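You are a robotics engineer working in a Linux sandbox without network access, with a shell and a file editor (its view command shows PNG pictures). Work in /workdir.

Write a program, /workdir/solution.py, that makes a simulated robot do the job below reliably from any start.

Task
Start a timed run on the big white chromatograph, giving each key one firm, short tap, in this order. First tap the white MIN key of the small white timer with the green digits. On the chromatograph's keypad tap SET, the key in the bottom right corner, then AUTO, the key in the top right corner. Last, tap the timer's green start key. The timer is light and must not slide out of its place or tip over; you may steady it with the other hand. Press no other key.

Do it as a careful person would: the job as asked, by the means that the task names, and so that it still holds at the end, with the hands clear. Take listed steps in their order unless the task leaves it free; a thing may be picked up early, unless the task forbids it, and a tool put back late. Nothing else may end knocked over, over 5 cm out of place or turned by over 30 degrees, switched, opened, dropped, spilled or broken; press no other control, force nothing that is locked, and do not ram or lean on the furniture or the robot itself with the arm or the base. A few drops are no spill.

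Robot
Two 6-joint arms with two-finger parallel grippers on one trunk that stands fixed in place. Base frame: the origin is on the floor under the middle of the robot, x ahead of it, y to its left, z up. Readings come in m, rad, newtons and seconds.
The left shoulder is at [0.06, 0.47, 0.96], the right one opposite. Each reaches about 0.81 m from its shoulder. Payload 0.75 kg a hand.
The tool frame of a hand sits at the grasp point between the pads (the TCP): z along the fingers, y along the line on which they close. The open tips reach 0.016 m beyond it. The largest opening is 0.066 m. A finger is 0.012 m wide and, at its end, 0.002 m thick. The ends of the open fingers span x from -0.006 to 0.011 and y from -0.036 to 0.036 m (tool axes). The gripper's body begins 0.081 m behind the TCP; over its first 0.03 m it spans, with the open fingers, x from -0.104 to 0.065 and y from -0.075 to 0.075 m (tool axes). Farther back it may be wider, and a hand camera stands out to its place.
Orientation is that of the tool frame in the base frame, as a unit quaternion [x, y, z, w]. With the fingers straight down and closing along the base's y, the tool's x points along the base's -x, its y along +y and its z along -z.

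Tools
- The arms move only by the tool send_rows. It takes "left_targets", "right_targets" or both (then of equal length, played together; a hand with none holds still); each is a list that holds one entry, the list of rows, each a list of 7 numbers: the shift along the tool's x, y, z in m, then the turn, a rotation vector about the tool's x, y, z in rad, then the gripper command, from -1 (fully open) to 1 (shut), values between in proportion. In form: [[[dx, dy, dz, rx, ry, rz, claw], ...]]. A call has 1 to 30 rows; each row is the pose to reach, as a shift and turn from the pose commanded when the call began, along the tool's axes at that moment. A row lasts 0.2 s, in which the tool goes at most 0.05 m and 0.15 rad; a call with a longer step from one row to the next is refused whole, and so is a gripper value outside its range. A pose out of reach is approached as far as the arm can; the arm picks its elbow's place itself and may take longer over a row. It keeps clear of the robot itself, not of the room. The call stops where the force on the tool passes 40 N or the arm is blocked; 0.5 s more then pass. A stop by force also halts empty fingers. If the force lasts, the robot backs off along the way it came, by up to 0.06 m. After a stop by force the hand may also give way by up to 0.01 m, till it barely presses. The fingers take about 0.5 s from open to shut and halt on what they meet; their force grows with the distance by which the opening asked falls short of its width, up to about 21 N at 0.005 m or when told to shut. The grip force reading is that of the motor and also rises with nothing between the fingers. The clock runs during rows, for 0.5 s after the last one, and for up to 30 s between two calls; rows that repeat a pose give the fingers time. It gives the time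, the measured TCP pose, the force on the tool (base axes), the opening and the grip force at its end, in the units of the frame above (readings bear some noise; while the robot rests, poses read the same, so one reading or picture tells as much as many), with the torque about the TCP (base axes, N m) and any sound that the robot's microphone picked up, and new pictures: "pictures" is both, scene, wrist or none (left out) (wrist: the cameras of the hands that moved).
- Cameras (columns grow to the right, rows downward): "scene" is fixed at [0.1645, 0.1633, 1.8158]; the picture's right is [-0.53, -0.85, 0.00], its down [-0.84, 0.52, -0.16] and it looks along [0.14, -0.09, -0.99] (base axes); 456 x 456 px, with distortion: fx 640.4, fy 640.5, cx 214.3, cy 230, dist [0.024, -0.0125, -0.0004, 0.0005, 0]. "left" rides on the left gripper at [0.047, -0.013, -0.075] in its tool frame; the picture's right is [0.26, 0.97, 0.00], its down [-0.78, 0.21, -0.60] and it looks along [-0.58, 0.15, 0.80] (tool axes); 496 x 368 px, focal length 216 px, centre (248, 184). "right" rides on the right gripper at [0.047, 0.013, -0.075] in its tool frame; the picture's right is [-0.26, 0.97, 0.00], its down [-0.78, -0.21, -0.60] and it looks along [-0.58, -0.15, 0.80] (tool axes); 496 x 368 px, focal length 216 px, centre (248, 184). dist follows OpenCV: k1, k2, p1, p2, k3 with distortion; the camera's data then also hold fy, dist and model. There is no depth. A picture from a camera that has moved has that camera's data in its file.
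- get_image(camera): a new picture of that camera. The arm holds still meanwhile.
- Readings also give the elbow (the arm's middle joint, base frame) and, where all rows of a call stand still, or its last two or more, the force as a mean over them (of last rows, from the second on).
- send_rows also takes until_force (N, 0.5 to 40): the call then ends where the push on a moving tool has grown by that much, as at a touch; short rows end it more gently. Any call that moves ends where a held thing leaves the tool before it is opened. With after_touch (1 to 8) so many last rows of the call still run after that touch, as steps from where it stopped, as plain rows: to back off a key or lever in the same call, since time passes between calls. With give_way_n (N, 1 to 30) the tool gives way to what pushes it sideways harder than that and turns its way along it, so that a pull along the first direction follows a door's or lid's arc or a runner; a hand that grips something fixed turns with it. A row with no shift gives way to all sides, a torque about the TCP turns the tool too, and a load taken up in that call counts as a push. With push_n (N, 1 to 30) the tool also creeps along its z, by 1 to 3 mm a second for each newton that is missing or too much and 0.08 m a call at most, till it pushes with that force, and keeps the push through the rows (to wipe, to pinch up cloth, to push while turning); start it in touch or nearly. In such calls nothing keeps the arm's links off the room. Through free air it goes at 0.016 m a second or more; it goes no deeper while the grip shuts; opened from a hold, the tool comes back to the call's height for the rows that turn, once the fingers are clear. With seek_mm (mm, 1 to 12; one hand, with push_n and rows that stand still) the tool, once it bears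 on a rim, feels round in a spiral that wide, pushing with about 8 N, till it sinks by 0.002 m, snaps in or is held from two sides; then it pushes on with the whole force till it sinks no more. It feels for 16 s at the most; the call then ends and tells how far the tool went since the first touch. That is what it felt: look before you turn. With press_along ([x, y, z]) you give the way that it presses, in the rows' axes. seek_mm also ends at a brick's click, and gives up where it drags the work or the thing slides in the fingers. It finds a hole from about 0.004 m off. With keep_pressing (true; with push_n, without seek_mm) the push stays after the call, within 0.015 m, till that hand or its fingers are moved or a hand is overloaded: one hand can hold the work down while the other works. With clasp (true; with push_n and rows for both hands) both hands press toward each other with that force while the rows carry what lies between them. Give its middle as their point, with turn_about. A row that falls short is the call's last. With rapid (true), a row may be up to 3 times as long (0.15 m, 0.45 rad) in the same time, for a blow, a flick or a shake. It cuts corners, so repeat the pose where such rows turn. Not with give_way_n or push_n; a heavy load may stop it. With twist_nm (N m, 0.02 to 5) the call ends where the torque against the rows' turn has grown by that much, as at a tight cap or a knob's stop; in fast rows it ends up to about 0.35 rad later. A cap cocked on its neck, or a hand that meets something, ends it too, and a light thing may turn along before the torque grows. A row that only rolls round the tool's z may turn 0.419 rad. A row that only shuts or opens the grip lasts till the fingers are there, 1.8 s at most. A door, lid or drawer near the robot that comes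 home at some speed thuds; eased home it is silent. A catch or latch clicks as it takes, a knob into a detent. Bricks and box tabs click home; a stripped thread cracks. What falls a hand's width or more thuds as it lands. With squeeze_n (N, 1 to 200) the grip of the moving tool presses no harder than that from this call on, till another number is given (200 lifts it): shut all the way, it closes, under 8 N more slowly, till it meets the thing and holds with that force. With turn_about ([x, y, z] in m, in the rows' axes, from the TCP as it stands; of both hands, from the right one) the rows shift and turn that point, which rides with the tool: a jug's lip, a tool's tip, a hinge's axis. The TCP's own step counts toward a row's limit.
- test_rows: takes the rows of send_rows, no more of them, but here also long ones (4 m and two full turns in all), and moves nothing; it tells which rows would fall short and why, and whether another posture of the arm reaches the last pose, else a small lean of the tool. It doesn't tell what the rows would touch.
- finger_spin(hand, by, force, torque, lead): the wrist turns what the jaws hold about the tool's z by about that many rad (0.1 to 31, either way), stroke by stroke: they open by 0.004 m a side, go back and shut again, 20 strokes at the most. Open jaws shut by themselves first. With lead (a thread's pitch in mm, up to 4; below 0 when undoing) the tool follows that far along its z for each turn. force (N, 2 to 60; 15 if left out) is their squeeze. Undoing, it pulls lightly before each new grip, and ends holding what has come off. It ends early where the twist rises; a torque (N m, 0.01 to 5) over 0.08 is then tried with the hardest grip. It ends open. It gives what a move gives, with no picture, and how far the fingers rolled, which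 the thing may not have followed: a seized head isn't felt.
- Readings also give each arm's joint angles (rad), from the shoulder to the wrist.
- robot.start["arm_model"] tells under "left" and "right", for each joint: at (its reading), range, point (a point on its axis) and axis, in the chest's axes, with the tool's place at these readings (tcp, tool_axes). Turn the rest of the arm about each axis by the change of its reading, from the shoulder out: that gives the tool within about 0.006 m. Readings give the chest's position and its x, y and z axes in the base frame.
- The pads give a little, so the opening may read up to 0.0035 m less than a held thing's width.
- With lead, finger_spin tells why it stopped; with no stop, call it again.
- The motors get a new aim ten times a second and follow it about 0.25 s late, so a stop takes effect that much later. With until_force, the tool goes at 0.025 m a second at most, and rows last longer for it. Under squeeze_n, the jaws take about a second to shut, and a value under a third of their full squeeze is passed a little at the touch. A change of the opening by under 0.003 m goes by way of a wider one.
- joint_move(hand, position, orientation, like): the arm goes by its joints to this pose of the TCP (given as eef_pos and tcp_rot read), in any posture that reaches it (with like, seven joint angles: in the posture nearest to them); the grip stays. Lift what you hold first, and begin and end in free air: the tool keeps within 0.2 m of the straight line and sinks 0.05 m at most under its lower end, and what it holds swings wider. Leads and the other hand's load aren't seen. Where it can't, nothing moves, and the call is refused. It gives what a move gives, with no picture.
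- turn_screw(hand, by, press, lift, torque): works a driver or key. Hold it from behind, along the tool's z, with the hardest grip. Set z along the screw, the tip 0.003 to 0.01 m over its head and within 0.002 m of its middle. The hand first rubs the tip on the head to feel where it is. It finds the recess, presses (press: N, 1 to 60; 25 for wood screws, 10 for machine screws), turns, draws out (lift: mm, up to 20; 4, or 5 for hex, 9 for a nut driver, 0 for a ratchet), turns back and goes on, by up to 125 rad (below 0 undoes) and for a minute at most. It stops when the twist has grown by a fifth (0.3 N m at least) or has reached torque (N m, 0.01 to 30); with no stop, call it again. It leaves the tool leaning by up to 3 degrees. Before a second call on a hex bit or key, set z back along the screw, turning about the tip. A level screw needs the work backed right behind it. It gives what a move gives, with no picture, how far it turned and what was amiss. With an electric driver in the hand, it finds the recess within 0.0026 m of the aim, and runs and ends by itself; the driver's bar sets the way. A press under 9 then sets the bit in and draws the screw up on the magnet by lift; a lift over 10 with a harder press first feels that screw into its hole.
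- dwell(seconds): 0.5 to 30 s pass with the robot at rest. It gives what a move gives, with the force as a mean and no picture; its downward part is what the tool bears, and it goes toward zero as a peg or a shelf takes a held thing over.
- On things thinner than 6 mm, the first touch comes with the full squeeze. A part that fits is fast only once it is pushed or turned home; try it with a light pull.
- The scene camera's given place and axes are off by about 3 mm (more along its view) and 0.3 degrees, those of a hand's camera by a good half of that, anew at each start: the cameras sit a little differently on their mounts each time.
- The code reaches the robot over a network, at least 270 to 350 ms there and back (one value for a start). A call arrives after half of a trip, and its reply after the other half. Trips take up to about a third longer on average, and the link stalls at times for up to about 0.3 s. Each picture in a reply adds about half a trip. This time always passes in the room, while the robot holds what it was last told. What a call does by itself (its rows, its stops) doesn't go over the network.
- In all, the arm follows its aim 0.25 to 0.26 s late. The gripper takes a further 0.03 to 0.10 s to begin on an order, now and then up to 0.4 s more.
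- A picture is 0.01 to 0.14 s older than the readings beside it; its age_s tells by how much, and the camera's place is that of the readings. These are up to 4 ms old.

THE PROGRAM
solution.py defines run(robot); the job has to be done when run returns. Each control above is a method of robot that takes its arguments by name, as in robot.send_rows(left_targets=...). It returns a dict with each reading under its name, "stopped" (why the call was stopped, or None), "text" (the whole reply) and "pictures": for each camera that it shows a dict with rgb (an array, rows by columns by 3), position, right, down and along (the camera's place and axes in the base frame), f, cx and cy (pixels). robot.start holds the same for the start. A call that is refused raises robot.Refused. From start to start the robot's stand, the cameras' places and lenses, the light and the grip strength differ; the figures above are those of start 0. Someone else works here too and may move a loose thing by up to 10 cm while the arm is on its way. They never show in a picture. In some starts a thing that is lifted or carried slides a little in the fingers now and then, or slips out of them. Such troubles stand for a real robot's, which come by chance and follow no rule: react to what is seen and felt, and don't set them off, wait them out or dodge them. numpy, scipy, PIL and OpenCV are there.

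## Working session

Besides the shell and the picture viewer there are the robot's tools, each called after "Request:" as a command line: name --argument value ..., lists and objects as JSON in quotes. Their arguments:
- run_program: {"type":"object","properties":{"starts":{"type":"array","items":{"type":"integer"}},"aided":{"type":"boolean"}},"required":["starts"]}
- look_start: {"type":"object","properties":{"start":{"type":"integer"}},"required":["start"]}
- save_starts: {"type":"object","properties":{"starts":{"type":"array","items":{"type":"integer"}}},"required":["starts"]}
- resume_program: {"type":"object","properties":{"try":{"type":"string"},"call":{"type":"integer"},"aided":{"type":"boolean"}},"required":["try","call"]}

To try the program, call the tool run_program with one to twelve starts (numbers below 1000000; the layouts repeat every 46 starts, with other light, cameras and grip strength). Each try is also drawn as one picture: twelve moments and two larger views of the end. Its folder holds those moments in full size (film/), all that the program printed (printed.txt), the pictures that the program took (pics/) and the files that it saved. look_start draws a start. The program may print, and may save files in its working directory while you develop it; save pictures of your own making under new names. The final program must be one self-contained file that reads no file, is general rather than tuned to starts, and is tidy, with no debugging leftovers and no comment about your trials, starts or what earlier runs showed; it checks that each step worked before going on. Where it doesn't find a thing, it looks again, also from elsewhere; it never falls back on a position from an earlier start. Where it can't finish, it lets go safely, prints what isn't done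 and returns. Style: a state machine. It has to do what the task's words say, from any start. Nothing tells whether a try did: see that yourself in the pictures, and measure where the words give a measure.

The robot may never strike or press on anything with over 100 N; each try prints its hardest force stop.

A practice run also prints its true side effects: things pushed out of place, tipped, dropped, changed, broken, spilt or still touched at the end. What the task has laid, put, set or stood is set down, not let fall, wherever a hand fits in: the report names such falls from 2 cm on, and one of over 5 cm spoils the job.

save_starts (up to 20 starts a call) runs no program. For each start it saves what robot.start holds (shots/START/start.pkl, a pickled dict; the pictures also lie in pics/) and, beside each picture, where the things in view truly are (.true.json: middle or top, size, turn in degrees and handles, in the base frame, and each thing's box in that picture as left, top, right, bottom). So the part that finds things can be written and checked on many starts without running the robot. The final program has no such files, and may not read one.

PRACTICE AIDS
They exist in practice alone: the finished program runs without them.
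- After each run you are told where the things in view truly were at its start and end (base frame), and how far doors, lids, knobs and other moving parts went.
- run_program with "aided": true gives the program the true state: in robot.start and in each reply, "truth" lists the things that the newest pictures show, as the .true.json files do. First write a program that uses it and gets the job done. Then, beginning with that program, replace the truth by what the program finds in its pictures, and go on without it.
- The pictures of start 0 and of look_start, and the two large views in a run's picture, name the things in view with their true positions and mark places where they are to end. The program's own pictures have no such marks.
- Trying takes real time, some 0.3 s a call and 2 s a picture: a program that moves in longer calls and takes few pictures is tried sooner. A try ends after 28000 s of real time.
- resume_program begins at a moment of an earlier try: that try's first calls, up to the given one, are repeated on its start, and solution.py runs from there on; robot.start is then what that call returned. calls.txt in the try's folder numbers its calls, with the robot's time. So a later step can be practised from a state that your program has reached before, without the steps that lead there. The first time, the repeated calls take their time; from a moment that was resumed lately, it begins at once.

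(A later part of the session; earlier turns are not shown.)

Request:
run_program --starts '[0,1,2,3]' --aided true

```text
start 0: the program ran to its end; ended at 120 s after 43 calls; force stops 0; side effects: none; picture: runs/023_start0/film.png
truly, at the start (base frame, m): timer min key middle [0.501, 0.0, 0.738], slid to -0.0 (shut 0.0, open 0.002); set key on the white chromatograph middle [0.432, 0.188, 0.837], slid to -0.0 (shut 0.0, open 0.002); auto key on the white chromatograph middle [0.432, 0.188, 1.017], slid to -0.0 (shut 0.0, open 0.002); timer start key middle [0.501, -0.03, 0.738], slid to -0.0 (shut 0.0, open 0.002); start key on the white chromatograph middle [0.432, 0.28, 1.017], slid to -0.0 (shut 0.0, open 0.002); stop key on the white chromatograph middle [0.432, 0.234, 1.017], slid to -0.0 (shut 0.0, open 0.002); heat key on the white chromatograph middle [0.432, 0.28, 0.981], slid to -0.0 (shut 0.0, open 0.002); cool key on the white chromatograph middle [0.432, 0.234, 0.981], slid to -0.0 (shut 0.0, open 0.002); wash vial middle [0.505, 0.2, 1.223], turned -91.0 degrees; seven key on the white chromatograph middle [0.432, 0.28, 0.945], slid to -0.0 (shut 0.0, open 0.002); sampler carousel middle [0.54, 0.235, 1.214], turned to 0.0 degrees (shut 0.0, open 360.0); ignite key on the white chromatograph middle [0.432, 0.188, 0.981], slid to -0.0 (shut 0.0, open 0.002); eight key on the white chromatograph middle [0.432, 0.234, 0.945], slid to -0.0 (shut 0.0, open 0.002); four key on the white chromatograph middle [0.432, 0.28, 0.909], slid to -0.0 (shut 0.0, open 0.002); nine key on the white chromatograph middle [0.432, 0.188, 0.945], slid to -0.0 (shut 0.0, open 0.002); five key on the white chromatograph middle [0.432, 0.234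, 0.909], slid to -0.0 (shut 0.0, open 0.002)
truly, at the end (base frame, m): timer min key middle [0.502, 0.0, 0.738], slid to -0.0 (shut 0.0, open 0.002); set key on the white chromatograph middle [0.432, 0.188, 0.837], slid to -0.0 (shut 0.0, open 0.002); auto key on the white chromatograph middle [0.432, 0.188, 1.017], slid to -0.0 (shut 0.0, open 0.002); timer start key middle [0.501, -0.03, 0.738], slid to -0.0 (shut 0.0, open 0.002); stop key on the white chromatograph middle [0.432, 0.234, 1.017], slid to -0.0 (shut 0.0, open 0.002); cool key on the white chromatograph middle [0.432, 0.234, 0.981], slid to -0.0 (shut 0.0, open 0.002); start key on the white chromatograph middle [0.432, 0.28, 1.017], slid to -0.0 (shut 0.0, open 0.002); heat key on the white chromatograph middle [0.432, 0.28, 0.981], slid to -0.0 (shut 0.0, open 0.002); eight key on the white chromatograph middle [0.432, 0.234, 0.945], slid to -0.0 (shut 0.0, open 0.002); ignite key on the white chromatograph middle [0.432, 0.188, 0.981], slid to -0.0 (shut 0.0, open 0.002); seven key on the white chromatograph middle [0.432, 0.28, 0.945], slid to -0.0 (shut 0.0, open 0.002); nine key on the white chromatograph middle [0.432, 0.188, 0.945], slid to -0.0 (shut 0.0, open 0.002); five key on the white chromatograph middle [0.432, 0.234, 0.909], slid to -0.0 (shut 0.0, open 0.002); four key on the white chromatograph middle [0.432, 0.28, 0.909], slid to -0.0 (shut 0.0, open 0.002); six key on the white chromatograph middle [0.432, 0.188, 0.909], slid to -0.0 (shut 0.0, open 0.002); two key on the white chromatograph middle [0.432, 0.234, 0.873], slid to -0.0 (shut 0.0, open 0.002)
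truly, parts that move: timer min key slides from 0 (shut) to 2 (open) mm: -0 at the start, -0 to -0 on the way, -0 at the end; set key on the white chromatograph slides from 0 (shut) to 2 (open) mm: -0 at the start, -0 to -0 on the way, -0 at the end; auto key on the white chromatograph slides from 0 (shut) to 2 (open) mm: -0 at the start, -0 to -0 on the way, -0 at the end; timer start key slides from 0 (shut) to 2 (open) mm: -0 at the start, -0 to -0 on the way, -0 at the end; start key on the white chromatograph slides from 0 (shut) to 2 (open) mm: -0 at the start, -0 to -0 on the way, -0 at the end; stop key on the white chromatograph slides from 0 (shut) to 2 (open) mm: -0 at the start, -0 to -0 on the way, -0 at the end; heat key on the white chromatograph slides from 0 (shut) to 2 (open) mm: -0 at the start, -0 to -0 on the way, -0 at the end; cool key on the white chromatograph slides from 0 (shut) to 2 (open) mm: -0 at the start, -0 to -0 on the way, -0 at the end
FIND: the timer was not found
FIND: the keypad was not found
[512, -47, 737] [496, -22, 765] [506, -41, 740] [506, -39, 753] - [506, -35, 748] [475, -47, 710] 0 MIN:1 1 - [425, 232, 1014] [429, 233, 971] [430, 241, 970] - [429, 230, 982] SET:1 AUTO:1 1 START:2 0 8 6

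start 1: the program ran to its end; ended at 112 s after 46 calls; force stops 0; side effects: none; picture: runs/023_start1/film.png
truly, at the start (base frame, m): timer min key middle [0.551, -0.05, 0.738], slid to -0.0 (shut 0.0, open 0.002); set key on the white chromatograph middle [0.482, 0.138, 0.837], slid to -0.0 (shut 0.0, open 0.002); auto key on the white chromatograph middle [0.482, 0.138, 1.017], slid to -0.0 (shut 0.0, open 0.002); timer start key middle [0.551, -0.08, 0.738], slid to -0.0 (shut 0.0, open 0.002); stop key on the white chromatograph middle [0.482, 0.184, 1.017], slid to -0.0 (shut 0.0, open 0.002); start key on the white chromatograph middle [0.482, 0.23, 1.017], slid to -0.0 (shut 0.0, open 0.002); cool key on the white chromatograph middle [0.482, 0.184, 0.981], slid to -0.0 (shut 0.0, open 0.002); heat key on the white chromatograph middle [0.482, 0.23, 0.981], slid to -0.0 (shut 0.0, open 0.002); ignite key on the white chromatograph middle [0.482, 0.138, 0.981], slid to -0.0 (shut 0.0, open 0.002); eight key on the white chromatograph middle [0.482, 0.184, 0.945], slid to -0.0 (shut 0.0, open 0.002); seven key on the white chromatograph middle [0.482, 0.23, 0.945], slid to -0.0 (shut 0.0, open 0.002); nine key on the white chromatograph middle [0.482, 0.138, 0.945], slid to -0.0 (shut 0.0, open 0.002); five key on the white chromatograph middle [0.482, 0.184, 0.909], slid to -0.0 (shut 0.0, open 0.002); four key on the white chromatograph middle [0.482, 0.23, 0.909], slid to -0.0 (shut 0.0, open 0.002); six key on the white chromatograph middle [0.482, 0.138, 0.909], slid to -0.0 (shut 0.0, open 0.002); sampler carousel middle [0.59, 0.185, 1.214], turned to 0.0 degrees (shut 0.0, open 360.0)
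truly, at the end (base frame, m): timer min key middle [0.551, -0.05, 0.738], slid to -0.0 (shut 0.0, open 0.002); set key on the white chromatograph middle [0.482, 0.138, 0.837], slid to -0.0 (shut 0.0, open 0.002); auto key on the white chromatograph middle [0.482, 0.138, 1.017], slid to -0.0 (shut 0.0, open 0.002); timer start key middle [0.551, -0.08, 0.738], slid to -0.0 (shut 0.0, open 0.002); stop key on the white chromatograph middle [0.482, 0.184, 1.017], slid to -0.0 (shut 0.0, open 0.002); cool key on the white chromatograph middle [0.482, 0.184, 0.981], slid to -0.0 (shut 0.0, open 0.002); start key on the white chromatograph middle [0.482, 0.23, 1.017], slid to -0.0 (shut 0.0, open 0.002); heat key on the white chromatograph middle [0.482, 0.23, 0.981], slid to -0.0 (shut 0.0, open 0.002); ignite key on the white chromatograph middle [0.482, 0.138, 0.981], slid to -0.0 (shut 0.0, open 0.002); eight key on the white chromatograph middle [0.482, 0.184, 0.945], slid to -0.0 (shut 0.0, open 0.002); seven key on the white chromatograph middle [0.482, 0.23, 0.945], slid to -0.0 (shut 0.0, open 0.002); nine key on the white chromatograph middle [0.482, 0.138, 0.945], slid to -0.0 (shut 0.0, open 0.002); five key on the white chromatograph middle [0.482, 0.184, 0.909], slid to -0.0 (shut 0.0, open 0.002); four key on the white chromatograph middle [0.482, 0.23, 0.909], slid to -0.0 (shut 0.0, open 0.002); six key on the white chromatograph middle [0.482, 0.138, 0.909], slid to -0.0 (shut 0.0, open 0.002); two key on the white chromatograph middle [0.482, 0.184, 0.873], slid to -0.0 (shut 0.0, open 0.002)
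truly, parts that move: timer min key slides from 0 (shut) to 2 (open) mm: -0 at the start, -0 to -0 on the way, -0 at the end; set key on the white chromatograph slides from 0 (shut) to 2 (open) mm: -0 at the start, -0 to -0 on the way, -0 at the end; auto key on the white chromatograph slides from 0 (shut) to 2 (open) mm: -0 at the start, -0 to -0 on the way, -0 at the end; timer start key slides from 0 (shut) to 2 (open) mm: -0 at the start, -0 to -0 on the way, -0 at the end; stop key on the white chromatograph slides from 0 (shut) to 2 (open) mm: -0 at the start, -0 to -0 on the way, -0 at the end; start key on the white chromatograph slides from 0 (shut) to 2 (open) mm: -0 at the start, -0 to -0 on the way, -0 at the end; cool key on the white chromatograph slides from 0 (shut) to 2 (open) mm: -0 at the start, -0 to -0 on the way, -0 at the end; heat key on the white chromatograph slides from 0 (shut) to 2 (open) mm: -0 at the start, -0 to -0 on the way, -0 at the end
AIM: the timer is not where it was last seen
AIM: the timer is not where it was last seen
AIM: the timer is not where it was last seen
0 moved 0 moved 0 moved 0 MIN:1 1 SET:1 AUTO:1 1 START:1 0 8 6

start 2: the program ran to its end; ended at 165 s after 71 calls; force stops 0; side effects: none; picture: runs/023_start2/film.png
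truly, at the start (base frame, m): timer min key middle [0.501, -0.05, 0.738], slid to -0.0 (shut 0.0, open 0.002); set key on the white chromatograph middle [0.432, 0.138, 0.837], slid to -0.0 (shut 0.0, open 0.002); auto key on the white chromatograph middle [0.432, 0.138, 1.017], slid to -0.0 (shut 0.0, open 0.002); timer start key middle [0.501, -0.08, 0.738], slid to -0.0 (shut 0.0, open 0.002); start key on the white chromatograph middle [0.432, 0.23, 1.017], slid to -0.0 (shut 0.0, open 0.002); stop key on the white chromatograph middle [0.432, 0.184, 1.017], slid to -0.0 (shut 0.0, open 0.002); heat key on the white chromatograph middle [0.432, 0.23, 0.981], slid to -0.0 (shut 0.0, open 0.002); cool key on the white chromatograph middle [0.432, 0.184, 0.981], slid to -0.0 (shut 0.0, open 0.002); ignite key on the white chromatograph middle [0.432, 0.138, 0.981], slid to -0.0 (shut 0.0, open 0.002); seven key on the white chromatograph middle [0.432, 0.23, 0.945], slid to -0.0 (shut 0.0, open 0.002); eight key on the white chromatograph middle [0.432, 0.184, 0.945], slid to -0.0 (shut 0.0, open 0.002); nine key on the white chromatograph middle [0.432, 0.138, 0.945], slid to -0.0 (shut 0.0, open 0.002); wash vial middle [0.505, 0.15, 1.223], turned -91.0 degrees; four key on the white chromatograph middle [0.432, 0.23, 0.909], slid to -0.0 (shut 0.0, open 0.002); five key on the white chromatograph middle [0.432, 0.184, 0.909], slid to -0.0 (shut 0.0, open 0.002); six key on the white chromatograph middle [0.432, 0.138, 0.909], slid to -0.0 (shut 0.0, open 0.002)
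truly, at the end (base frame, m): timer min key middle [0.501, -0.05, 0.738], slid to -0.0 (shut 0.0, open 0.002); set key on the white chromatograph middle [0.432, 0.138, 0.837], slid to -0.0 (shut 0.0, open 0.002); auto key on the white chromatograph middle [0.432, 0.138, 1.017], slid to -0.0 (shut 0.0, open 0.002); timer start key middle [0.501, -0.08, 0.738], slid to -0.0 (shut 0.0, open 0.002); stop key on the white chromatograph middle [0.432, 0.184, 1.017], slid to -0.0 (shut 0.0, open 0.002); start key on the white chromatograph middle [0.432, 0.23, 1.017], slid to -0.0 (shut 0.0, open 0.002); cool key on the white chromatograph middle [0.432, 0.184, 0.981], slid to -0.0 (shut 0.0, open 0.002); heat key on the white chromatograph middle [0.432, 0.23, 0.981], slid to -0.0 (shut 0.0, open 0.002); eight key on the white chromatograph middle [0.432, 0.184, 0.945], slid to -0.0 (shut 0.0, open 0.002); seven key on the white chromatograph middle [0.432, 0.23, 0.945], slid to -0.0 (shut 0.0, open 0.002); ignite key on the white chromatograph middle [0.432, 0.138, 0.981], slid to -0.0 (shut 0.0, open 0.002); nine key on the white chromatograph middle [0.432, 0.138, 0.945], slid to -0.0 (shut 0.0, open 0.002); five key on the white chromatograph middle [0.432, 0.184, 0.909], slid to -0.0 (shut 0.0, open 0.002); four key on the white chromatograph middle [0.432, 0.23, 0.909], slid to -0.0 (shut 0.0, open 0.002); six key on the white chromatograph middle [0.432, 0.138, 0.909], slid to -0.0 (shut 0.0, open 0.002); two key on the white chromatograph middle [0.432, 0.184, 0.873], slid to -0.0 (shut 0.0, open 0.002)
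truly, parts that move: timer min key slides from 0 (shut) to 2 (open) mm: -0 at the start, -0 to -0 on the way, -0 at the end; set key on the white chromatograph slides from 0 (shut) to 2 (open) mm: -0 at the start, -0 to -0 on the way, -0 at the end; auto key on the white chromatograph slides from 0 (shut) to 2 (open) mm: -0 at the start, -0 to -0 on the way, -0 at the end; timer start key slides from 0 (shut) to 2 (open) mm: -0 at the start, -0 to -0 on the way, -0 at the end; start key on the white chromatograph slides from 0 (shut) to 2 (open) mm: -0 at the start, -0 to -0 on the way, -0 at the end; stop key on the white chromatograph slides from 0 (shut) to 2 (open) mm: -0 at the start, -0 to -0 on the way, -0 at the end; heat key on the white chromatograph slides from 0 (shut) to 2 (open) mm: -0 at the start, -0 to -0 on the way, -0 at the end; cool key on the white chromatograph slides from 0 (shut) to 2 (open) mm: -0 at the start, -0 to -0 on the way, -0 at the end
AIM: the timer is not where it was last seen
AIM: the timer is not where it was last seen
AIM: the timer is not where it was last seen
0 moved 0 moved 0 moved 0 MIN:1 1 SET:0 SET:0 SET:0 SET:1 AUTO:0 AUTO:1 1 START:0 1 START:1 0 8 6

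start 3: the program ran to its end; ended at 78 s after 32 calls; force stops 3, the hardest at 42 N; side effects: none; picture: runs/023_start3/film.png
truly, at the start (base frame, m): timer min key middle [0.501, 0.0, 0.738], slid to -0.0 (shut 0.0, open 0.002); set key on the white chromatograph middle [0.432, 0.188, 0.837], slid to -0.0 (shut 0.0, open 0.002); auto key on the white chromatograph middle [0.432, 0.188, 1.017], slid to -0.0 (shut 0.0, open 0.002); timer start key middle [0.501, -0.03, 0.738], slid to -0.0 (shut 0.0, open 0.002); start key on the white chromatograph middle [0.432, 0.28, 1.017], slid to -0.0 (shut 0.0, open 0.002); stop key on the white chromatograph middle [0.432, 0.234, 1.017], slid to -0.0 (shut 0.0, open 0.002); heat key on the white chromatograph middle [0.432, 0.28, 0.981], slid to -0.0 (shut 0.0, open 0.002); cool key on the white chromatograph middle [0.432, 0.234, 0.981], slid to -0.0 (shut 0.0, open 0.002); ignite key on the white chromatograph middle [0.432, 0.188, 0.981], slid to -0.0 (shut 0.0, open 0.002); seven key on the white chromatograph middle [0.432, 0.28, 0.945], slid to -0.0 (shut 0.0, open 0.002); eight key on the white chromatograph middle [0.432, 0.234, 0.945], slid to -0.0 (shut 0.0, open 0.002); nine key on the white chromatograph middle [0.432, 0.188, 0.945], slid to -0.0 (shut 0.0, open 0.002); sampler carousel middle [0.54, 0.235, 1.214], turned to 0.0 degrees (shut 0.0, open 360.0); four key on the white chromatograph middle [0.432, 0.28, 0.909], slid to -0.0 (shut 0.0, open 0.002); five key on the white chromatograph middle [0.432, 0.234, 0.909], slid to -0.0 (shut 0.0, open 0.002); six key on the white chromatograph middle [0.432, 0.188, 0.909], slid to -0.0 (shut 0.0, open 0.002)
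truly, at the end (base frame, m): timer min key middle [0.506, 0.002, 0.738], slid to -0.0 (shut 0.0, open 0.002); set key on the white chromatograph middle [0.432, 0.188, 0.837], slid to -0.0 (shut 0.0, open 0.002); auto key on the white chromatograph middle [0.432, 0.188, 1.017], slid to -0.0 (shut 0.0, open 0.002); timer start key middle [0.505, -0.028, 0.738], slid to -0.0 (shut 0.0, open 0.002); heat key on the white chromatograph middle [0.432, 0.28, 0.981], slid to -0.0 (shut 0.0, open 0.002); start key on the white chromatograph middle [0.432, 0.28, 1.017], slid to -0.0 (shut 0.0, open 0.002); cool key on the white chromatograph middle [0.432, 0.234, 0.981], slid to -0.0 (shut 0.0, open 0.002); stop key on the white chromatograph middle [0.432, 0.234, 1.017], slid to -0.0 (shut 0.0, open 0.002); seven key on the white chromatograph middle [0.432, 0.28, 0.945], slid to -0.0 (shut 0.0, open 0.002); eight key on the white chromatograph middle [0.432, 0.234, 0.945], slid to -0.0 (shut 0.0, open 0.002); ignite key on the white chromatograph middle [0.432, 0.188, 0.981], slid to -0.0 (shut 0.0, open 0.002); four key on the white chromatograph middle [0.432, 0.28, 0.909], slid to -0.0 (shut 0.0, open 0.002); nine key on the white chromatograph middle [0.432, 0.188, 0.945], slid to -0.0 (shut 0.0, open 0.002); five key on the white chromatograph middle [0.432, 0.234, 0.909], slid to -0.0 (shut 0.0, open 0.002); six key on the white chromatograph middle [0.432, 0.188, 0.909], slid to -0.0 (shut 0.0, open 0.002); one key on the white chromatograph middle [0.432, 0.28, 0.873], slid to -0.0 (shut 0.0, open 0.002)
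truly, parts that move: timer min key slides from 0 (shut) to 2 (open) mm: -0 at the start, -0 to 0.4 on the way, -0 at the end; set key on the white chromatograph slides from 0 (shut) to 2 (open) mm: -0 at the start, -0 to 1.3 on the way, -0 at the end; auto key on the white chromatograph slides from 0 (shut) to 2 (open) mm: -0 at the start, -0 to 0.6 on the way, -0 at the end; timer start key slides from 0 (shut) to 2 (open) mm: -0 at the start, -0 to -0 on the way, -0 at the end; start key on the white chromatograph slides from 0 (shut) to 2 (open) mm: -0 at the start, -0 to -0 on the way, -0 at the end; stop key on the white chromatograph slides from 0 (shut) to 2 (open) mm: -0 at the start, -0 to -0 on the way, -0 at the end; heat key on the white chromatograph slides from 0 (shut) to 2 (open) mm: -0 at the start, -0 to -0 on the way, -0 at the end; cool key on the white chromatograph slides from 0 (shut) to 2 (open) mm: -0 at the start, -0 to -0 on the way, -0 at the end
0 MIN:2STOP 1 SET:2STOP AUTO:1STOP 1 START:1 0 8 6
```

```bash
cd /workdir && cat mk.sh && sh mk.sh final && wc solution.py && cat solution.py | head -500
```

```text
cd /workdir; if [ "$1" = final ]; then cat part_vision.py part_main.py > solution.py; else cat part_vision.py part_main.py part_dev.py $1 > solution.py; fi; cat part_vision.py part_main.py > sol.py; python3 -c "import solution"
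  732  4066 34563 solution.py
"""Start a timed run: tap MIN on the timer, SET and AUTO on the chromatograph, then the timer's START.

The joint readings place a fingertip only to a centimetre or two, so every tap is aimed with the
hand's own camera: the camera's seat is measured from the fingers in its picture, and the key's
place from the printed labels around it. The timer's digits, or the keypad's click, tell that a tap took.
"""
from collections import namedtuple
from copy import copy
from enum import Enum
from itertools import product

import cv2
import numpy as np
from scipy.ndimage import map_coordinates
from scipy.optimize import least_squares, minimize
from scipy.spatial.transform import Rotation

MM = 0.001
DEG = np.pi / 180
UP = np.array([0.0, 0.0, 1.0])
MIRROR = np.array([1, -1, 1])
OPEN, SHUT = -1, 1

TIP = MM * np.array([-1.5, 0, 16.5])  # the edge of the shut fingers that meets a key, in tool axes
APPROACH = [(0.070, 0.025), (0.030, 0.009), (0.012, 0.004)]  # distances from a key to look at, with tolerances
PRESS_STEP = 6.5 * MM  # the fingertip's way in the row that presses a key
DEEPER = 1.5 * MM  # added to a tap after one that didn't take
FREE_GAP = 0.035  # the distance from a panel at which the fingers may open
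MOST_TAPS = 4
MOST_TROUBLES = 6
NEAR_TRUNK = 0.27
ENOUGH_EASE = 0.05

# How far friction keeps each joint behind its command (rad); the shoulder's lag grows with the outreach.
JOINT_LAG = np.array([0.003, 0, 0.006, 0.003, 0.003, 0])
JOINT_LAG_PER_M = np.array([0, 0.030, 0, 0, 0, 0])

# One shut finger in tool axes: the edges that outline its end, and convex parts that cover it.
FINGER_EDGES = MM * np.array([[[11.34, 9.40, 1.52], [8.10, 3.60, 16.52]],
                              [[8.10, 0.00, 16.52], [-1.20, 0.00, 16.54]],
                              [[-1.20, 0.00, 16.54], [-6.67, 1.50, 1.54]]])
FINGER_PARTS = [
    MM * np.array([[8, 0, 16.5], [8, 3.6, 16.5], [-1.5, 0, 16.5], *product((21, -23), (0, 27), (-43,))]),
    MM * np.array([[20 + 8 * np.cos(a), y, -50 + 8 * np.sin(a)]
                   for a in np.arange(0, 360, 30) * DEG for y in (1, 26.5)]),
    MM * np.array(list(product((22, -23), (-3, 29), (-50, -80))))]


class Trouble(Exception):
    """The present step cannot go on as it is."""


# ---------------------------------------------------------------- geometry

def turn(vector):
    return Rotation.from_rotvec(vector).as_matrix()


def turn_vector(matrix):
    return Rotation.from_matrix(matrix).as_rotvec()


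def squared_up(axes):
    return turn(turn_vector(axes))


def unit(vector):
    return vector / np.linalg.norm(vector, axis=-1, keepdims=True)


def sample(image, pixels):
    return map_coordinates(image, [pixels[..., 1], pixels[..., 0]], order=1, mode="nearest")


class Pose(namedtuple("Pose", "at axes")):
    """A frame: its origin, and its axes as columns."""

    def place(self, points):
        return np.asarray(points) @ self.axes.T + self.at

    def local(self, points):
        return (points - self.at) @ self.axes

    def carry(self, pose):
        return Pose(self.place(pose.at), self.axes @ pose.axes)

    def way_to(self, pose):
        return pose.at - self.at, turn_vector(pose.axes @ self.axes.T)

    def moved(self, shift=(0, 0, 0), by=(0, 0, 0), about=None):
        about = self.at if about is None else about
        rotation = turn(by)
        return Pose(about + rotation @ (self.at - about) + shift, rotation @ self.axes)


# ---------------------------------------------------------------- what the two front panels look like

Mark = namedtuple("Mark", "x y width height depth", defaults=(0,))
DIGIT_PLACES = [Mark(x, -20, 8, 14) for x in (-15, -6.75, 6.75, 15)]
MINUTES, SECONDS = DIGIT_PLACES[1::2]


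class Face:
    """A drawing of a front panel, in mm. Its frame has x to the right, y down and z into the keys.

    `tint` is 1 where the panel shows its telltale colour, whose range of hues is `hues`.
    `blobs` are the patches of that colour (x, y, width) by which the panel is first spotted.
    `marks` are the patches by which the panel is tracked.
    """

    SCALE = 4  # pixels to a mm

    def __init__(self, name, box, tone, slope, hues):
        self.name, self.box, self.hues = name, box, hues
        self.level_axes = turn([0, slope, 0]) @ np.array([[0, 0, 1], [-1, 0, 0], [0, -1, 0]])
        self.drawing = np.full(((box[3] - box[1]) * self.SCALE, (box[2] - box[0]) * self.SCALE), tone, np.float32)
        self.tint = np.zeros_like(self.drawing)
        self.keys = {}
        self.blobs = [(0, 0, 27)]
        self.marks = []

    def window(self, x, y, width, height):
        left, right, top, bottom = (round(v * self.SCALE) for v in (
            x - width / 2 - self.box[0], x + width / 2 - self.box[0],
            y - height / 2 - self.box[1], y + height / 2 - self.box[1]))
        return np.s_[top:bottom, left:right]

    def stamp(self, ink, x, y, width, height, tone):
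        left, top, columns, rows = cv2.boundingRect(ink)
        part = self.drawing[self.window(x, y, width, height)]
        cover = cv2.resize(ink[top:top + rows, left:left + columns], part.shape[::-1], interpolation=cv2.INTER_AREA)
        part += (tone - part) * cover / 255

    def add_key(self, label, x, y, size, tone, label_size, label_tone, mark_size):
        coloured = label_tone > tone
        self.drawing[self.window(x, y, *size)] = tone
        self.tint[self.window(x, y, *size)] = coloured
        self.stamp(lettering(label, bold=coloured), x, y, *label_size, label_tone)
        self.keys[label] = MM * np.array([x, y, 0])
        self.marks.append(Mark(x, y, *mark_size))

    def upright(self, at, heading):
        return Pose(at, turn(UP * heading) @ self.level_axes)


def lettering(text, bold):
    stroke = 20 if bold else 14
    ink = cv2.putText(np.zeros((160, 100 * len(text) + 40), np.uint8), text, (20, 120),
                      cv2.FONT_HERSHEY_SIMPLEX, 4, 255, stroke)
    return cv2.line(ink, (40, 120), (86, 120), 255, stroke) if text == "1" else ink


def draw_timer(digit="0"):
    """The timer with this digit in all four places. The origin is the green key."""
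    face = Face("timer", (-48, -34, 48, 12), 0.8, 37 * DEG, (45, 90))
    face.drawing[face.window(0, -20, 64, 18)] = 0.08
    face.tint[face.window(0, -20, 40, 13)] = 1
    face.blobs.append((0, -12, 42))  # from afar the green key and the digits run together
    for place in DIGIT_PLACES:
        face.stamp(lettering(digit, bold=True), place.x, place.y, 7.5, 11, 0.9)
    face.stamp(lettering(":", bold=True), 0, -19, 2.5, 8, 0.9)
    face.stamp(cv2.circle(np.zeros((64, 64), np.uint8), (32, 32), 30, 255, -1), 38.5, -24, 7, 7, 0.3)
    face.marks += [Mark(-31, -20, 12, 24), Mark(29, -20, 10, 24), Mark(38.5, -24, 11, 11)]
    face.add_key("MIN", -30, 0, (25, 13), 0.8, (16.5, 6.5), 0.2, (22, 10))
    face.add_key("START", 0, 0, (25.5, 13.5), 0.4, (20.5, 5), 1.0, (27, 15))
    face.add_key("CLEAR", 30, 0, (25, 13), 0.8, (20, 4.5), 0.2, (22, 10))
    return face


def draw_keypad():
    """The origin is the right one of the two blue keys."""
    face = Face("keypad", (-84, -54, 84, 182), 0.55, 0.0, (90, 125))
    face.drawing[face.window(0, 61, 160, 230)] = 0.45
    face.marks += [Mark(x, 173, 14, 14, 2.5) for x in (-75, 75)]
    rows = ("START STOP AUTO", "HEAT COOL IGN", "7 8 9", "4 5 6", "1 2 3", "OFF 0 SET")
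    label_sizes = {1: (5, 7), 3: (19, 7), 4: (22.5, 6), 5: (22.5, 5), "IGN": (16.5, 7)}
    for row, labels in enumerate(rows):
        for column, label in enumerate(labels.split()):
            tone, label_tone = (0.3, 0.8) if label in ("HEAT", "COOL") else (0.5, 0.2)
            face.add_key(label, 46 * (column - 1), 36 * (row - 1), (28, 14), tone,
                         label_sizes.get(label, label_sizes[len(label)]), label_tone,
                         (14 if len(label) == 1 else 25, 10))
    return face


TIMER = draw_timer()
KEYPAD = draw_keypad()


# ---------------------------------------------------------------- seeing

class View:
    """A picture with its camera. `clear` is 0 where fingers cover it."""

    def __init__(self, picture, pose=None):
        self.rgb = np.ascontiguousarray(picture["rgb"], np.uint8)
        self.grey = cv2.GaussianBlur(cv2.cvtColor(self.rgb.astype(np.float32) / 255, cv2.COLOR_RGB2GRAY), (0, 0), 0.6)
        self.clear = np.ones_like(self.grey)
        axes = squared_up(np.column_stack([picture[k] for k in ("right", "down", "along")]))
        self.pose = pose or Pose(np.array(picture["position"]), axes)
        self.focal = np.array([picture["f"], picture.get("fy", picture["f"])])
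        self.centre = np.array([picture["cx"], picture["cy"]]) - 0.5
        self.k1, self.k2 = picture.get("dist", (0, 0))[:2]

    def spread(self, flat):
        squared = np.minimum((flat ** 2).sum(-1, keepdims=True), 1)
        return 1 + self.k1 * squared + self.k2 * squared ** 2

    def project(self, points):
        seen = self.pose.local(points)
        flat = seen[..., :2] / np.maximum(seen[..., 2:], MM)
        return flat * self.spread(flat) * self.focal + self.centre

    def ray(self, pixel):
        flat = (pixel - self.centre) / self.focal
        return self.pose.axes @ np.append(flat / self.spread(flat), 1)

    def hide_fingers(self, tool, opening):
        for part, side in product(FINGER_PARTS, (1, MIRROR)):
            outline = self.project(tool.place((part + [0, opening / 2, 0]) * side))
            cv2.fillConvexPoly(self.clear, cv2.convexHull(outline.round().astype(np.int32)), 0)
        self.clear = cv2.erode(self.clear, np.ones((5, 5), np.uint8))

    def flatten(self, pose, x, y, width, height, depth):
        """A part of a face as seen from straight ahead, at the drawings' scale, and where that is in sight."""
        xs, ys = (middle + (np.arange(round(size * Face.SCALE)) + 0.5) / Face.SCALE - size / 2
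                  for middle, size in ((x, width), (y, height)))
        points = MM * np.stack(np.broadcast_arrays(xs, ys[:, None], depth), -1)
        pixels = self.project(pose.place(points)).astype(np.float32)
        return (cv2.remap(self.grey, pixels, None, cv2.INTER_CUBIC, borderMode=cv2.BORDER_REPLICATE),
                cv2.remap(self.clear, pixels, None, cv2.INTER_NEAREST))


def likeness(a, b, weight):
    """Weighted correlation along the last axis."""
    weight = weight / (weight.sum(-1, keepdims=True) + 1e-9)
    a, b = (v - (v * weight).sum(-1, keepdims=True) for v in (a, b))
    return (a * b * weight).sum(-1) / np.sqrt((a * a * weight).sum(-1) * (b * b * weight).sum(-1) + 1e-9)


def spot(face, view, shoulder):
    """The rough pose of a face anywhere in a picture, within an arm's reach of `shoulder`, or None."""
    coloured = cv2.inRange(cv2.cvtColor(cv2.blur(view.rgb, (3, 3)), cv2.COLOR_RGB2HSV),
                           (face.hues[0], 35, 35), (face.hues[1], 255, 255)) * (view.clear > 0)
    _, _, stats, centres = cv2.connectedComponentsWithStats(coloured.astype(np.uint8))
    images = [cv2.GaussianBlur(image, (0, 0), 1) for image in (view.grey, coloured.astype(np.float32))]
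    step = 3 * Face.SCALE
    grid = np.s_[step // 2:108 * Face.SCALE:step, step // 2::step]
    drawn = [cv2.GaussianBlur(image, (0, 0), step / 1.7)[grid].ravel() for image in (face.drawing, face.tint)]
    ys, xs = (v[grid].ravel() / Face.SCALE for v in np.indices(face.drawing.shape))
    points = MM * np.column_stack([xs + face.box[0], ys + face.box[1], 0 * xs])

    def score(placed):
        pixels = view.project(placed)
        inside = ((pixels >= 0) & (pixels < view.grey.shape[::-1])).all(-1)
        weight = sample(view.clear, pixels) * inside
        like = sum(likeness(sample(image, pixels), d, weight) for image, d in zip(images, drawn)) / 2
        return like * np.minimum(weight.mean(-1) / 0.6, 1) * np.minimum(weight @ drawn[1] / drawn[1].sum() / 0.8, 1)

    guesses = []
    for blob, (x, y, width) in product(1 + np.argsort(-stats[1:, cv2.CC_STAT_AREA])[:30], face.blobs):
        distances = width * MM * view.focal[0] / stats[blob, 2:4].max() * np.geomspace(0.5, 1.7, 24)
        places = view.pose.at + view.ray(centres[blob]) * distances[distances > 0.08, None]
        places = places[np.linalg.norm(places - shoulder, axis=1) < 0.95]
        for heading in np.arange(-45, 46, 15) * DEG if len(places) else ():
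            origins = face.upright(places, heading).place(-MM * np.array([x, y, 0]))
            scores = score(face.upright(origins[:, None], heading).place(points))
            guesses.append((scores.max(), face.upright(origins[scores.argmax()], heading)))

    best_score, best = 0.6, None
    for _, guess in sorted(guesses, key=lambda g: -g[0])[:3]:
        def posed(x, guess=guess):
            return guess.moved(view.pose.axes[:, :2] @ x[:2] * MM + (guess.at - view.pose.at) * x[2] / 100, x[3:] * DEG)

        fit = minimize(lambda x: x ** 2 @ [0, 0, 1e-4, 4e-4, 4e-4, 0] - score(posed(x).place(points)), np.zeros(6),
                       method="Nelder-Mead", options={"initial_simplex": 3 * np.eye(7, 6, -1), "maxfev": 200})
        if -fit.fun > best_score:
            best_score, best = -fit.fun, posed(fit.x)
    return best


def match_mark(face, view, pose, mark, reach):
    """How like the drawing the picture is, for each shift of one mark by up to `reach` mm."""
    x, y, width, height, depth = mark
    image, clear = view.flatten(pose, x, y, width + 2 * reach, height + 2 * reach, depth)
    pixel = np.linalg.norm(pose.place(MM * np.array([x, y, 0])) - view.pose.at) / view.focal[0] / MM
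    drawn = cv2.GaussianBlur(face.drawing[face.window(x, y, width, height)].copy(), (0, 0), 0.9 * pixel * Face.SCALE)
    drawn -= drawn.mean()
    image = (image - image.mean()) * clear
    ones = np.ones_like(drawn)
    area, si, sii, sd, sdd, sid = (cv2.matchTemplate(a, b, cv2.TM_CCORR) for a, b in (
        (clear, ones), (image, ones), (image ** 2, ones), (clear, drawn), (clear, drawn ** 2), (image, drawn)))
    area = np.maximum(area, 1)
    spread = (np.maximum(sii - si * si / area, 0) + 1e-5 * area) * np.maximum(sdd - sd * sd / area, 0)
    in_sight = [cv2.matchTemplate(clear, part, cv2.TM_CCORR) > 0.45 * part.sum()
                for part in (ones, *np.square(np.gradient(drawn)))]
    return (sid - si * sd / area) / np.sqrt(spread + 1e-9) * np.all(in_sight, axis=0)


def peak(score, row, column, radius):
    """The best score near a cell, 0 where the mark is hidden there, and its place (column, row) to a part of a cell."""
    in_sight = score[row, column] != 0
    top, left = max(row - radius, 1), max(column - radius, 1)
    near = score[top:min(row + radius + 1, len(score) - 1), left:min(column + radius + 1, len(score) - 1)]
    row, column = np.add(np.unravel_index(near.argmax(), near.shape), (top, left))
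    fine = [np.clip((after - before) / max(2 * (2 * middle - before - after), 1e-6), -0.5, 0.5)
            for before, middle, after in (score[row, column - 1:column + 2], score[row - 1:row + 2, column])]
    in_sight &= score[row - 1:row + 2, column - 1:column + 2].all()
    return score[row, column] * in_sight, np.array([column, row]) + fine


Fix = namedtuple("Fix", "pose marks score")


def track(face, view, guess, reach, sway):
    """Fit a face's pose to its marks, from a guess good to `reach` mm and `sway` rad. None if they don't fit."""
    pose = guess
    for reach in (reach, 4, 2):
        scores = [match_mark(face, view, pose, mark, reach) for mark in face.marks]
        slack = min(reach, 3) * Face.SCALE
        votes = sum(cv2.dilate(np.maximum(s, 0) ** 4, np.ones((slack + 1, slack + 1), np.uint8)) for s in scores)
        cell = np.unravel_index(cv2.GaussianBlur(votes, (0, 0), 3).argmax(), votes.shape)
        peaks = [peak(s, *cell, slack) for s in scores]
        score = np.array([p[0] for p in peaks])
        good = score > 0.55
        if good.sum() < 2:
            return None
        points = MM * np.array([(mark.x, mark.y, mark.depth) for mark in face.marks])[good]
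        shifts = MM * np.array([(*(p[1] / Face.SCALE - reach), 0) for p in peaks])[good]
        seen = view.project(pose.place(points + shifts))
        middle = guess.place(points.mean(0))
        noise = 0.1 + 0.12 * MM * view.focal[0] / np.linalg.norm(middle - view.pose.at)

        def posed(x):
            return guess.moved(x[:3] * MM, x[3:] * DEG, middle)

        def misfit(x):
            off = (view.project(posed(x).place(points)) - seen).ravel() / noise
            return np.concatenate([off / (1 + (off / 3) ** 2) ** 0.35, x[:3] / 30, x[3:] * DEG / sway])

        pose = posed(least_squares(misfit, np.zeros(6)).x)
    fitting = np.linalg.norm(view.project(pose.place(points)) - seen, axis=1) < 5 * noise
    if fitting.sum() < max(2, 0.6 * (score != 0).sum()):
        return None
    return Fix(pose, fitting.sum(), score[good][fitting].mean())


def camera_seat(view, bright, tool, opening):
    """Where the hand's camera sits in tool axes, from the outline of the open fingers in the image `bright`.

    None unless every edge of both fingers stands out from what lies behind it.
    """
    begin, end = FINGER_EDGES[:, None, 0], FINGER_EDGES[:, None, 1]
    points = begin + np.linspace(0.2, 0.8, 7)[:, None] * (end - begin) + [0, opening / 2, 0]
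    step = 0.1 * (end - begin)
    ahead = tool.place(np.concatenate([points + step, (points - step) * MIRROR]).reshape(-1, 3))
    points = tool.place(np.concatenate([points, points * MIRROR]).reshape(-1, 3))
    outward = unit(view.project(ahead) - view.project(points))[:, ::-1] * [-1, 1]
    image = cv2.GaussianBlur(bright.astype(np.float32), (0, 0), 0.7) + 10

    shifts = MM * np.mgrid[-6:7, -6:7, -9:10].reshape(3, -1).T @ view.pose.axes.T
    pixels = view.project(points - shifts[:, None])
    contrast = np.log(sample(image, pixels + 2 * outward) / sample(image, pixels - 2 * outward))
    shift = shifts[np.tanh(contrast).sum(1).argmax()]

    pixels = view.project(points - shift)
    offsets = np.arange(-3, 3.01, 0.1)
    across = pixels + outward * offsets[:, None, None]
    rise = sample(image, across + 0.7 * outward) - sample(image, across - 0.7 * outward)
    sharp = rise.max(0) > 8
    weight = np.maximum(rise - rise.max(0) / 2, 0) + 1e-9
    edge = pixels + outward * (offsets @ weight / weight.sum(0))[:, None]

    def misfit(x):
        return ((view.project(points - x * MM) - edge) * outward).sum(1)

    x = least_squares(lambda x: np.append(misfit(x)[sharp] / 0.2, x / 3), shift / MM, loss="soft_l1").x
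    fitting = (sharp & (np.abs(misfit(x)) < 0.6)).reshape(6, -1)
    if fitting.mean() < 0.8 or fitting.mean(1).min() < 0.4:
        return None
    return tool.local(view.pose.at + x * MM)


def read_digit(view, pose, place):
    """The digit that the timer shows in this place."""
    view = copy(view)
    view.grey = view.rgb[..., 0].astype(np.float32) / 255  # the digits' green glow doesn't show in red
    return max(range(10), key=lambda n: match_mark(draw_timer(str(n)), view, pose, place, 0.5).max())


# ---------------------------------------------------------------- moving

class Arm:
    """One arm with its hand's camera.

    Friction keeps each joint a little behind its command, on the side that it came from (`lean`).
    Every row leads by that much, so that short moves and reversals come out true.
    """

    def __init__(self, robot, side):
        self.robot, self.side = robot, side
        start = robot.start
        model = start["arm_model"][side]
        chest = Pose(np.array(start["chest position"]), np.array(start["chest axes"]).T)
        self.turning = np.any(model["axis"], axis=1)
        self.rest = np.array(model["at"])[self.turning]
        self.pivots = chest.place(model["point"])[self.turning]
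        self.hinges = unit(np.array(model["axis"])[self.turning] @ chest.axes.T)
        self.rest_tool = Pose(chest.place(model["tcp"]), squared_up(chest.axes @ np.array(model["tool_axes"]).T))
        self.shoulder = self.pivots[1]
        self.lean = np.zeros(6)
        self.grip = OPEN
        self.clicked = False
        self.take_readings(start)

        camera = View(start["pictures"][side]).pose
        self.mount = Pose(self.tool.local(camera.at), self.tool.axes.T @ camera.axes)
        self.mount_measured = False
        self.brightest = 0
        self.take_picture(start)

    def take_readings(self, reply):
        self.tool = Pose(np.array(reply[f"{self.side}_eef_pos"]),
                         Rotation.from_quat(reply[f"{self.side}_tcp_rot"]).as_matrix())
        self.joints = self.inverse(self.tool, np.array(reply[f"{self.side}_joint angles"])[self.turning])
        self.opening = reply[f"{self.side}_opening"]

    def take_picture(self, reply):
        self.view = View(reply["pictures"][self.side], self.tool.carry(self.mount))
        if self.grip == OPEN and not self.mount_measured:
            self.brightest = np.maximum(self.brightest, self.view.rgb.max(2))
            seat = camera_seat(self.view, self.brightest, self.tool, self.opening)
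            if seat is not None:
                self.mount, self.mount_measured = Pose(seat, self.mount.axes), True
                self.view.pose = self.tool.carry(self.mount)
        self.view.hide_fingers(self.tool, self.opening)

    def forward(self, joints):
        """The tool's pose and the Jacobian at these joint angles."""
        link = Pose(np.zeros(3), np.eye(3))
        pivots, hinges = [], []
        for pivot, hinge, angle in zip(self.pivots, self.hinges, joints - self.rest):
            pivots.append(link.place(pivot))
            hinges.append(link.axes @ hinge)
            link = link.moved(by=hinges[-1] * angle, about=pivots[-1])
        tool = link.carry(self.rest_tool)
        return tool, np.hstack([np.cross(hinges, tool.at - pivots), hinges]).T

    def inverse(self, pose, joints):
        for _ in range(40):
            tool, jacobian = self.forward(joints)
            error = np.append(*tool.way_to(pose))
            if np.abs(error).max() < 1e-6:
                break
            step = np.linalg.solve(jacobian.T @ jacobian + 1e-5 * np.eye(6), jacobian.T @ error)
            joints = joints + step * min(1, 0.3 / np.abs(step).max())
        return joints

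    def ease(self, pose):
        """How freely the tool can move at a pose: 0 out of reach, or with a straight elbow or wrist."""
        tool, jacobian = self.forward(self.inverse(pose, self.joints))
        return np.linalg.svd(jacobian)[1][-1] * (np.linalg.norm(tool.at - pose.at) < MM)

    def command(self, joints, lean):
        outreach = np.linalg.norm((self.forward(joints)[0].at - self.shoulder)[:2])
        return self.forward(joints + lean * (JOINT_LAG + JOINT_LAG_PER_M * outreach))[0]

    def play(self, poses, **options):
        """Go through these poses, one a row, in one call."""
        joints, lean = self.joints, self.lean
        origin = self.command(joints, lean)
        rows = []
        for pose in poses:
            step = self.inverse(pose, joints) - joints
            joints, lean = joints + step, np.where(np.abs(step) > 2e-4, np.sign(step), lean)
            shift, by = origin.way_to(self.command(joints, lean))
            rows.append([*(shift @ origin.axes).tolist(), *(by @ origin.axes).tolist(), self.grip])
        reply = self.robot.send_rows(**{f"{self.side}_targets": [rows]}, **options)
        self.lean = np.zeros(6) if reply["stopped"] else lean
        self.clicked |= "click" in (reply.get("heard") or "")
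        self.take_readings(reply)
        return reply

    def move(self, *goals, grip):
        """Go in straight lines through the goals, come to rest and take a picture."""
        poses = [self.tool]
        for goal in goals:
            begin = poses[-1]
            shift, by = begin.way_to(goal)
            count = int(np.ceil(max(np.linalg.norm(shift) / 0.022, np.linalg.norm(by) / 0.08, 1)))
            poses += [begin.moved(shift * part, by * part) for part in np.arange(1, count + 1) / count]
        poses = poses[1:] + poses[-1:] * (2 if grip == self.grip else max(2, 7 - len(poses)))
        self.grip = grip
        while poses:
            reply = self.play(poses[:30], pictures="none" if poses[30:] else "wrist")
            if reply["stopped"]:
                raise Trouble(f"the {self.side} arm was stopped: {reply['stopped']}")
            poses = poses[30:]
        self.take_picture(reply)
```

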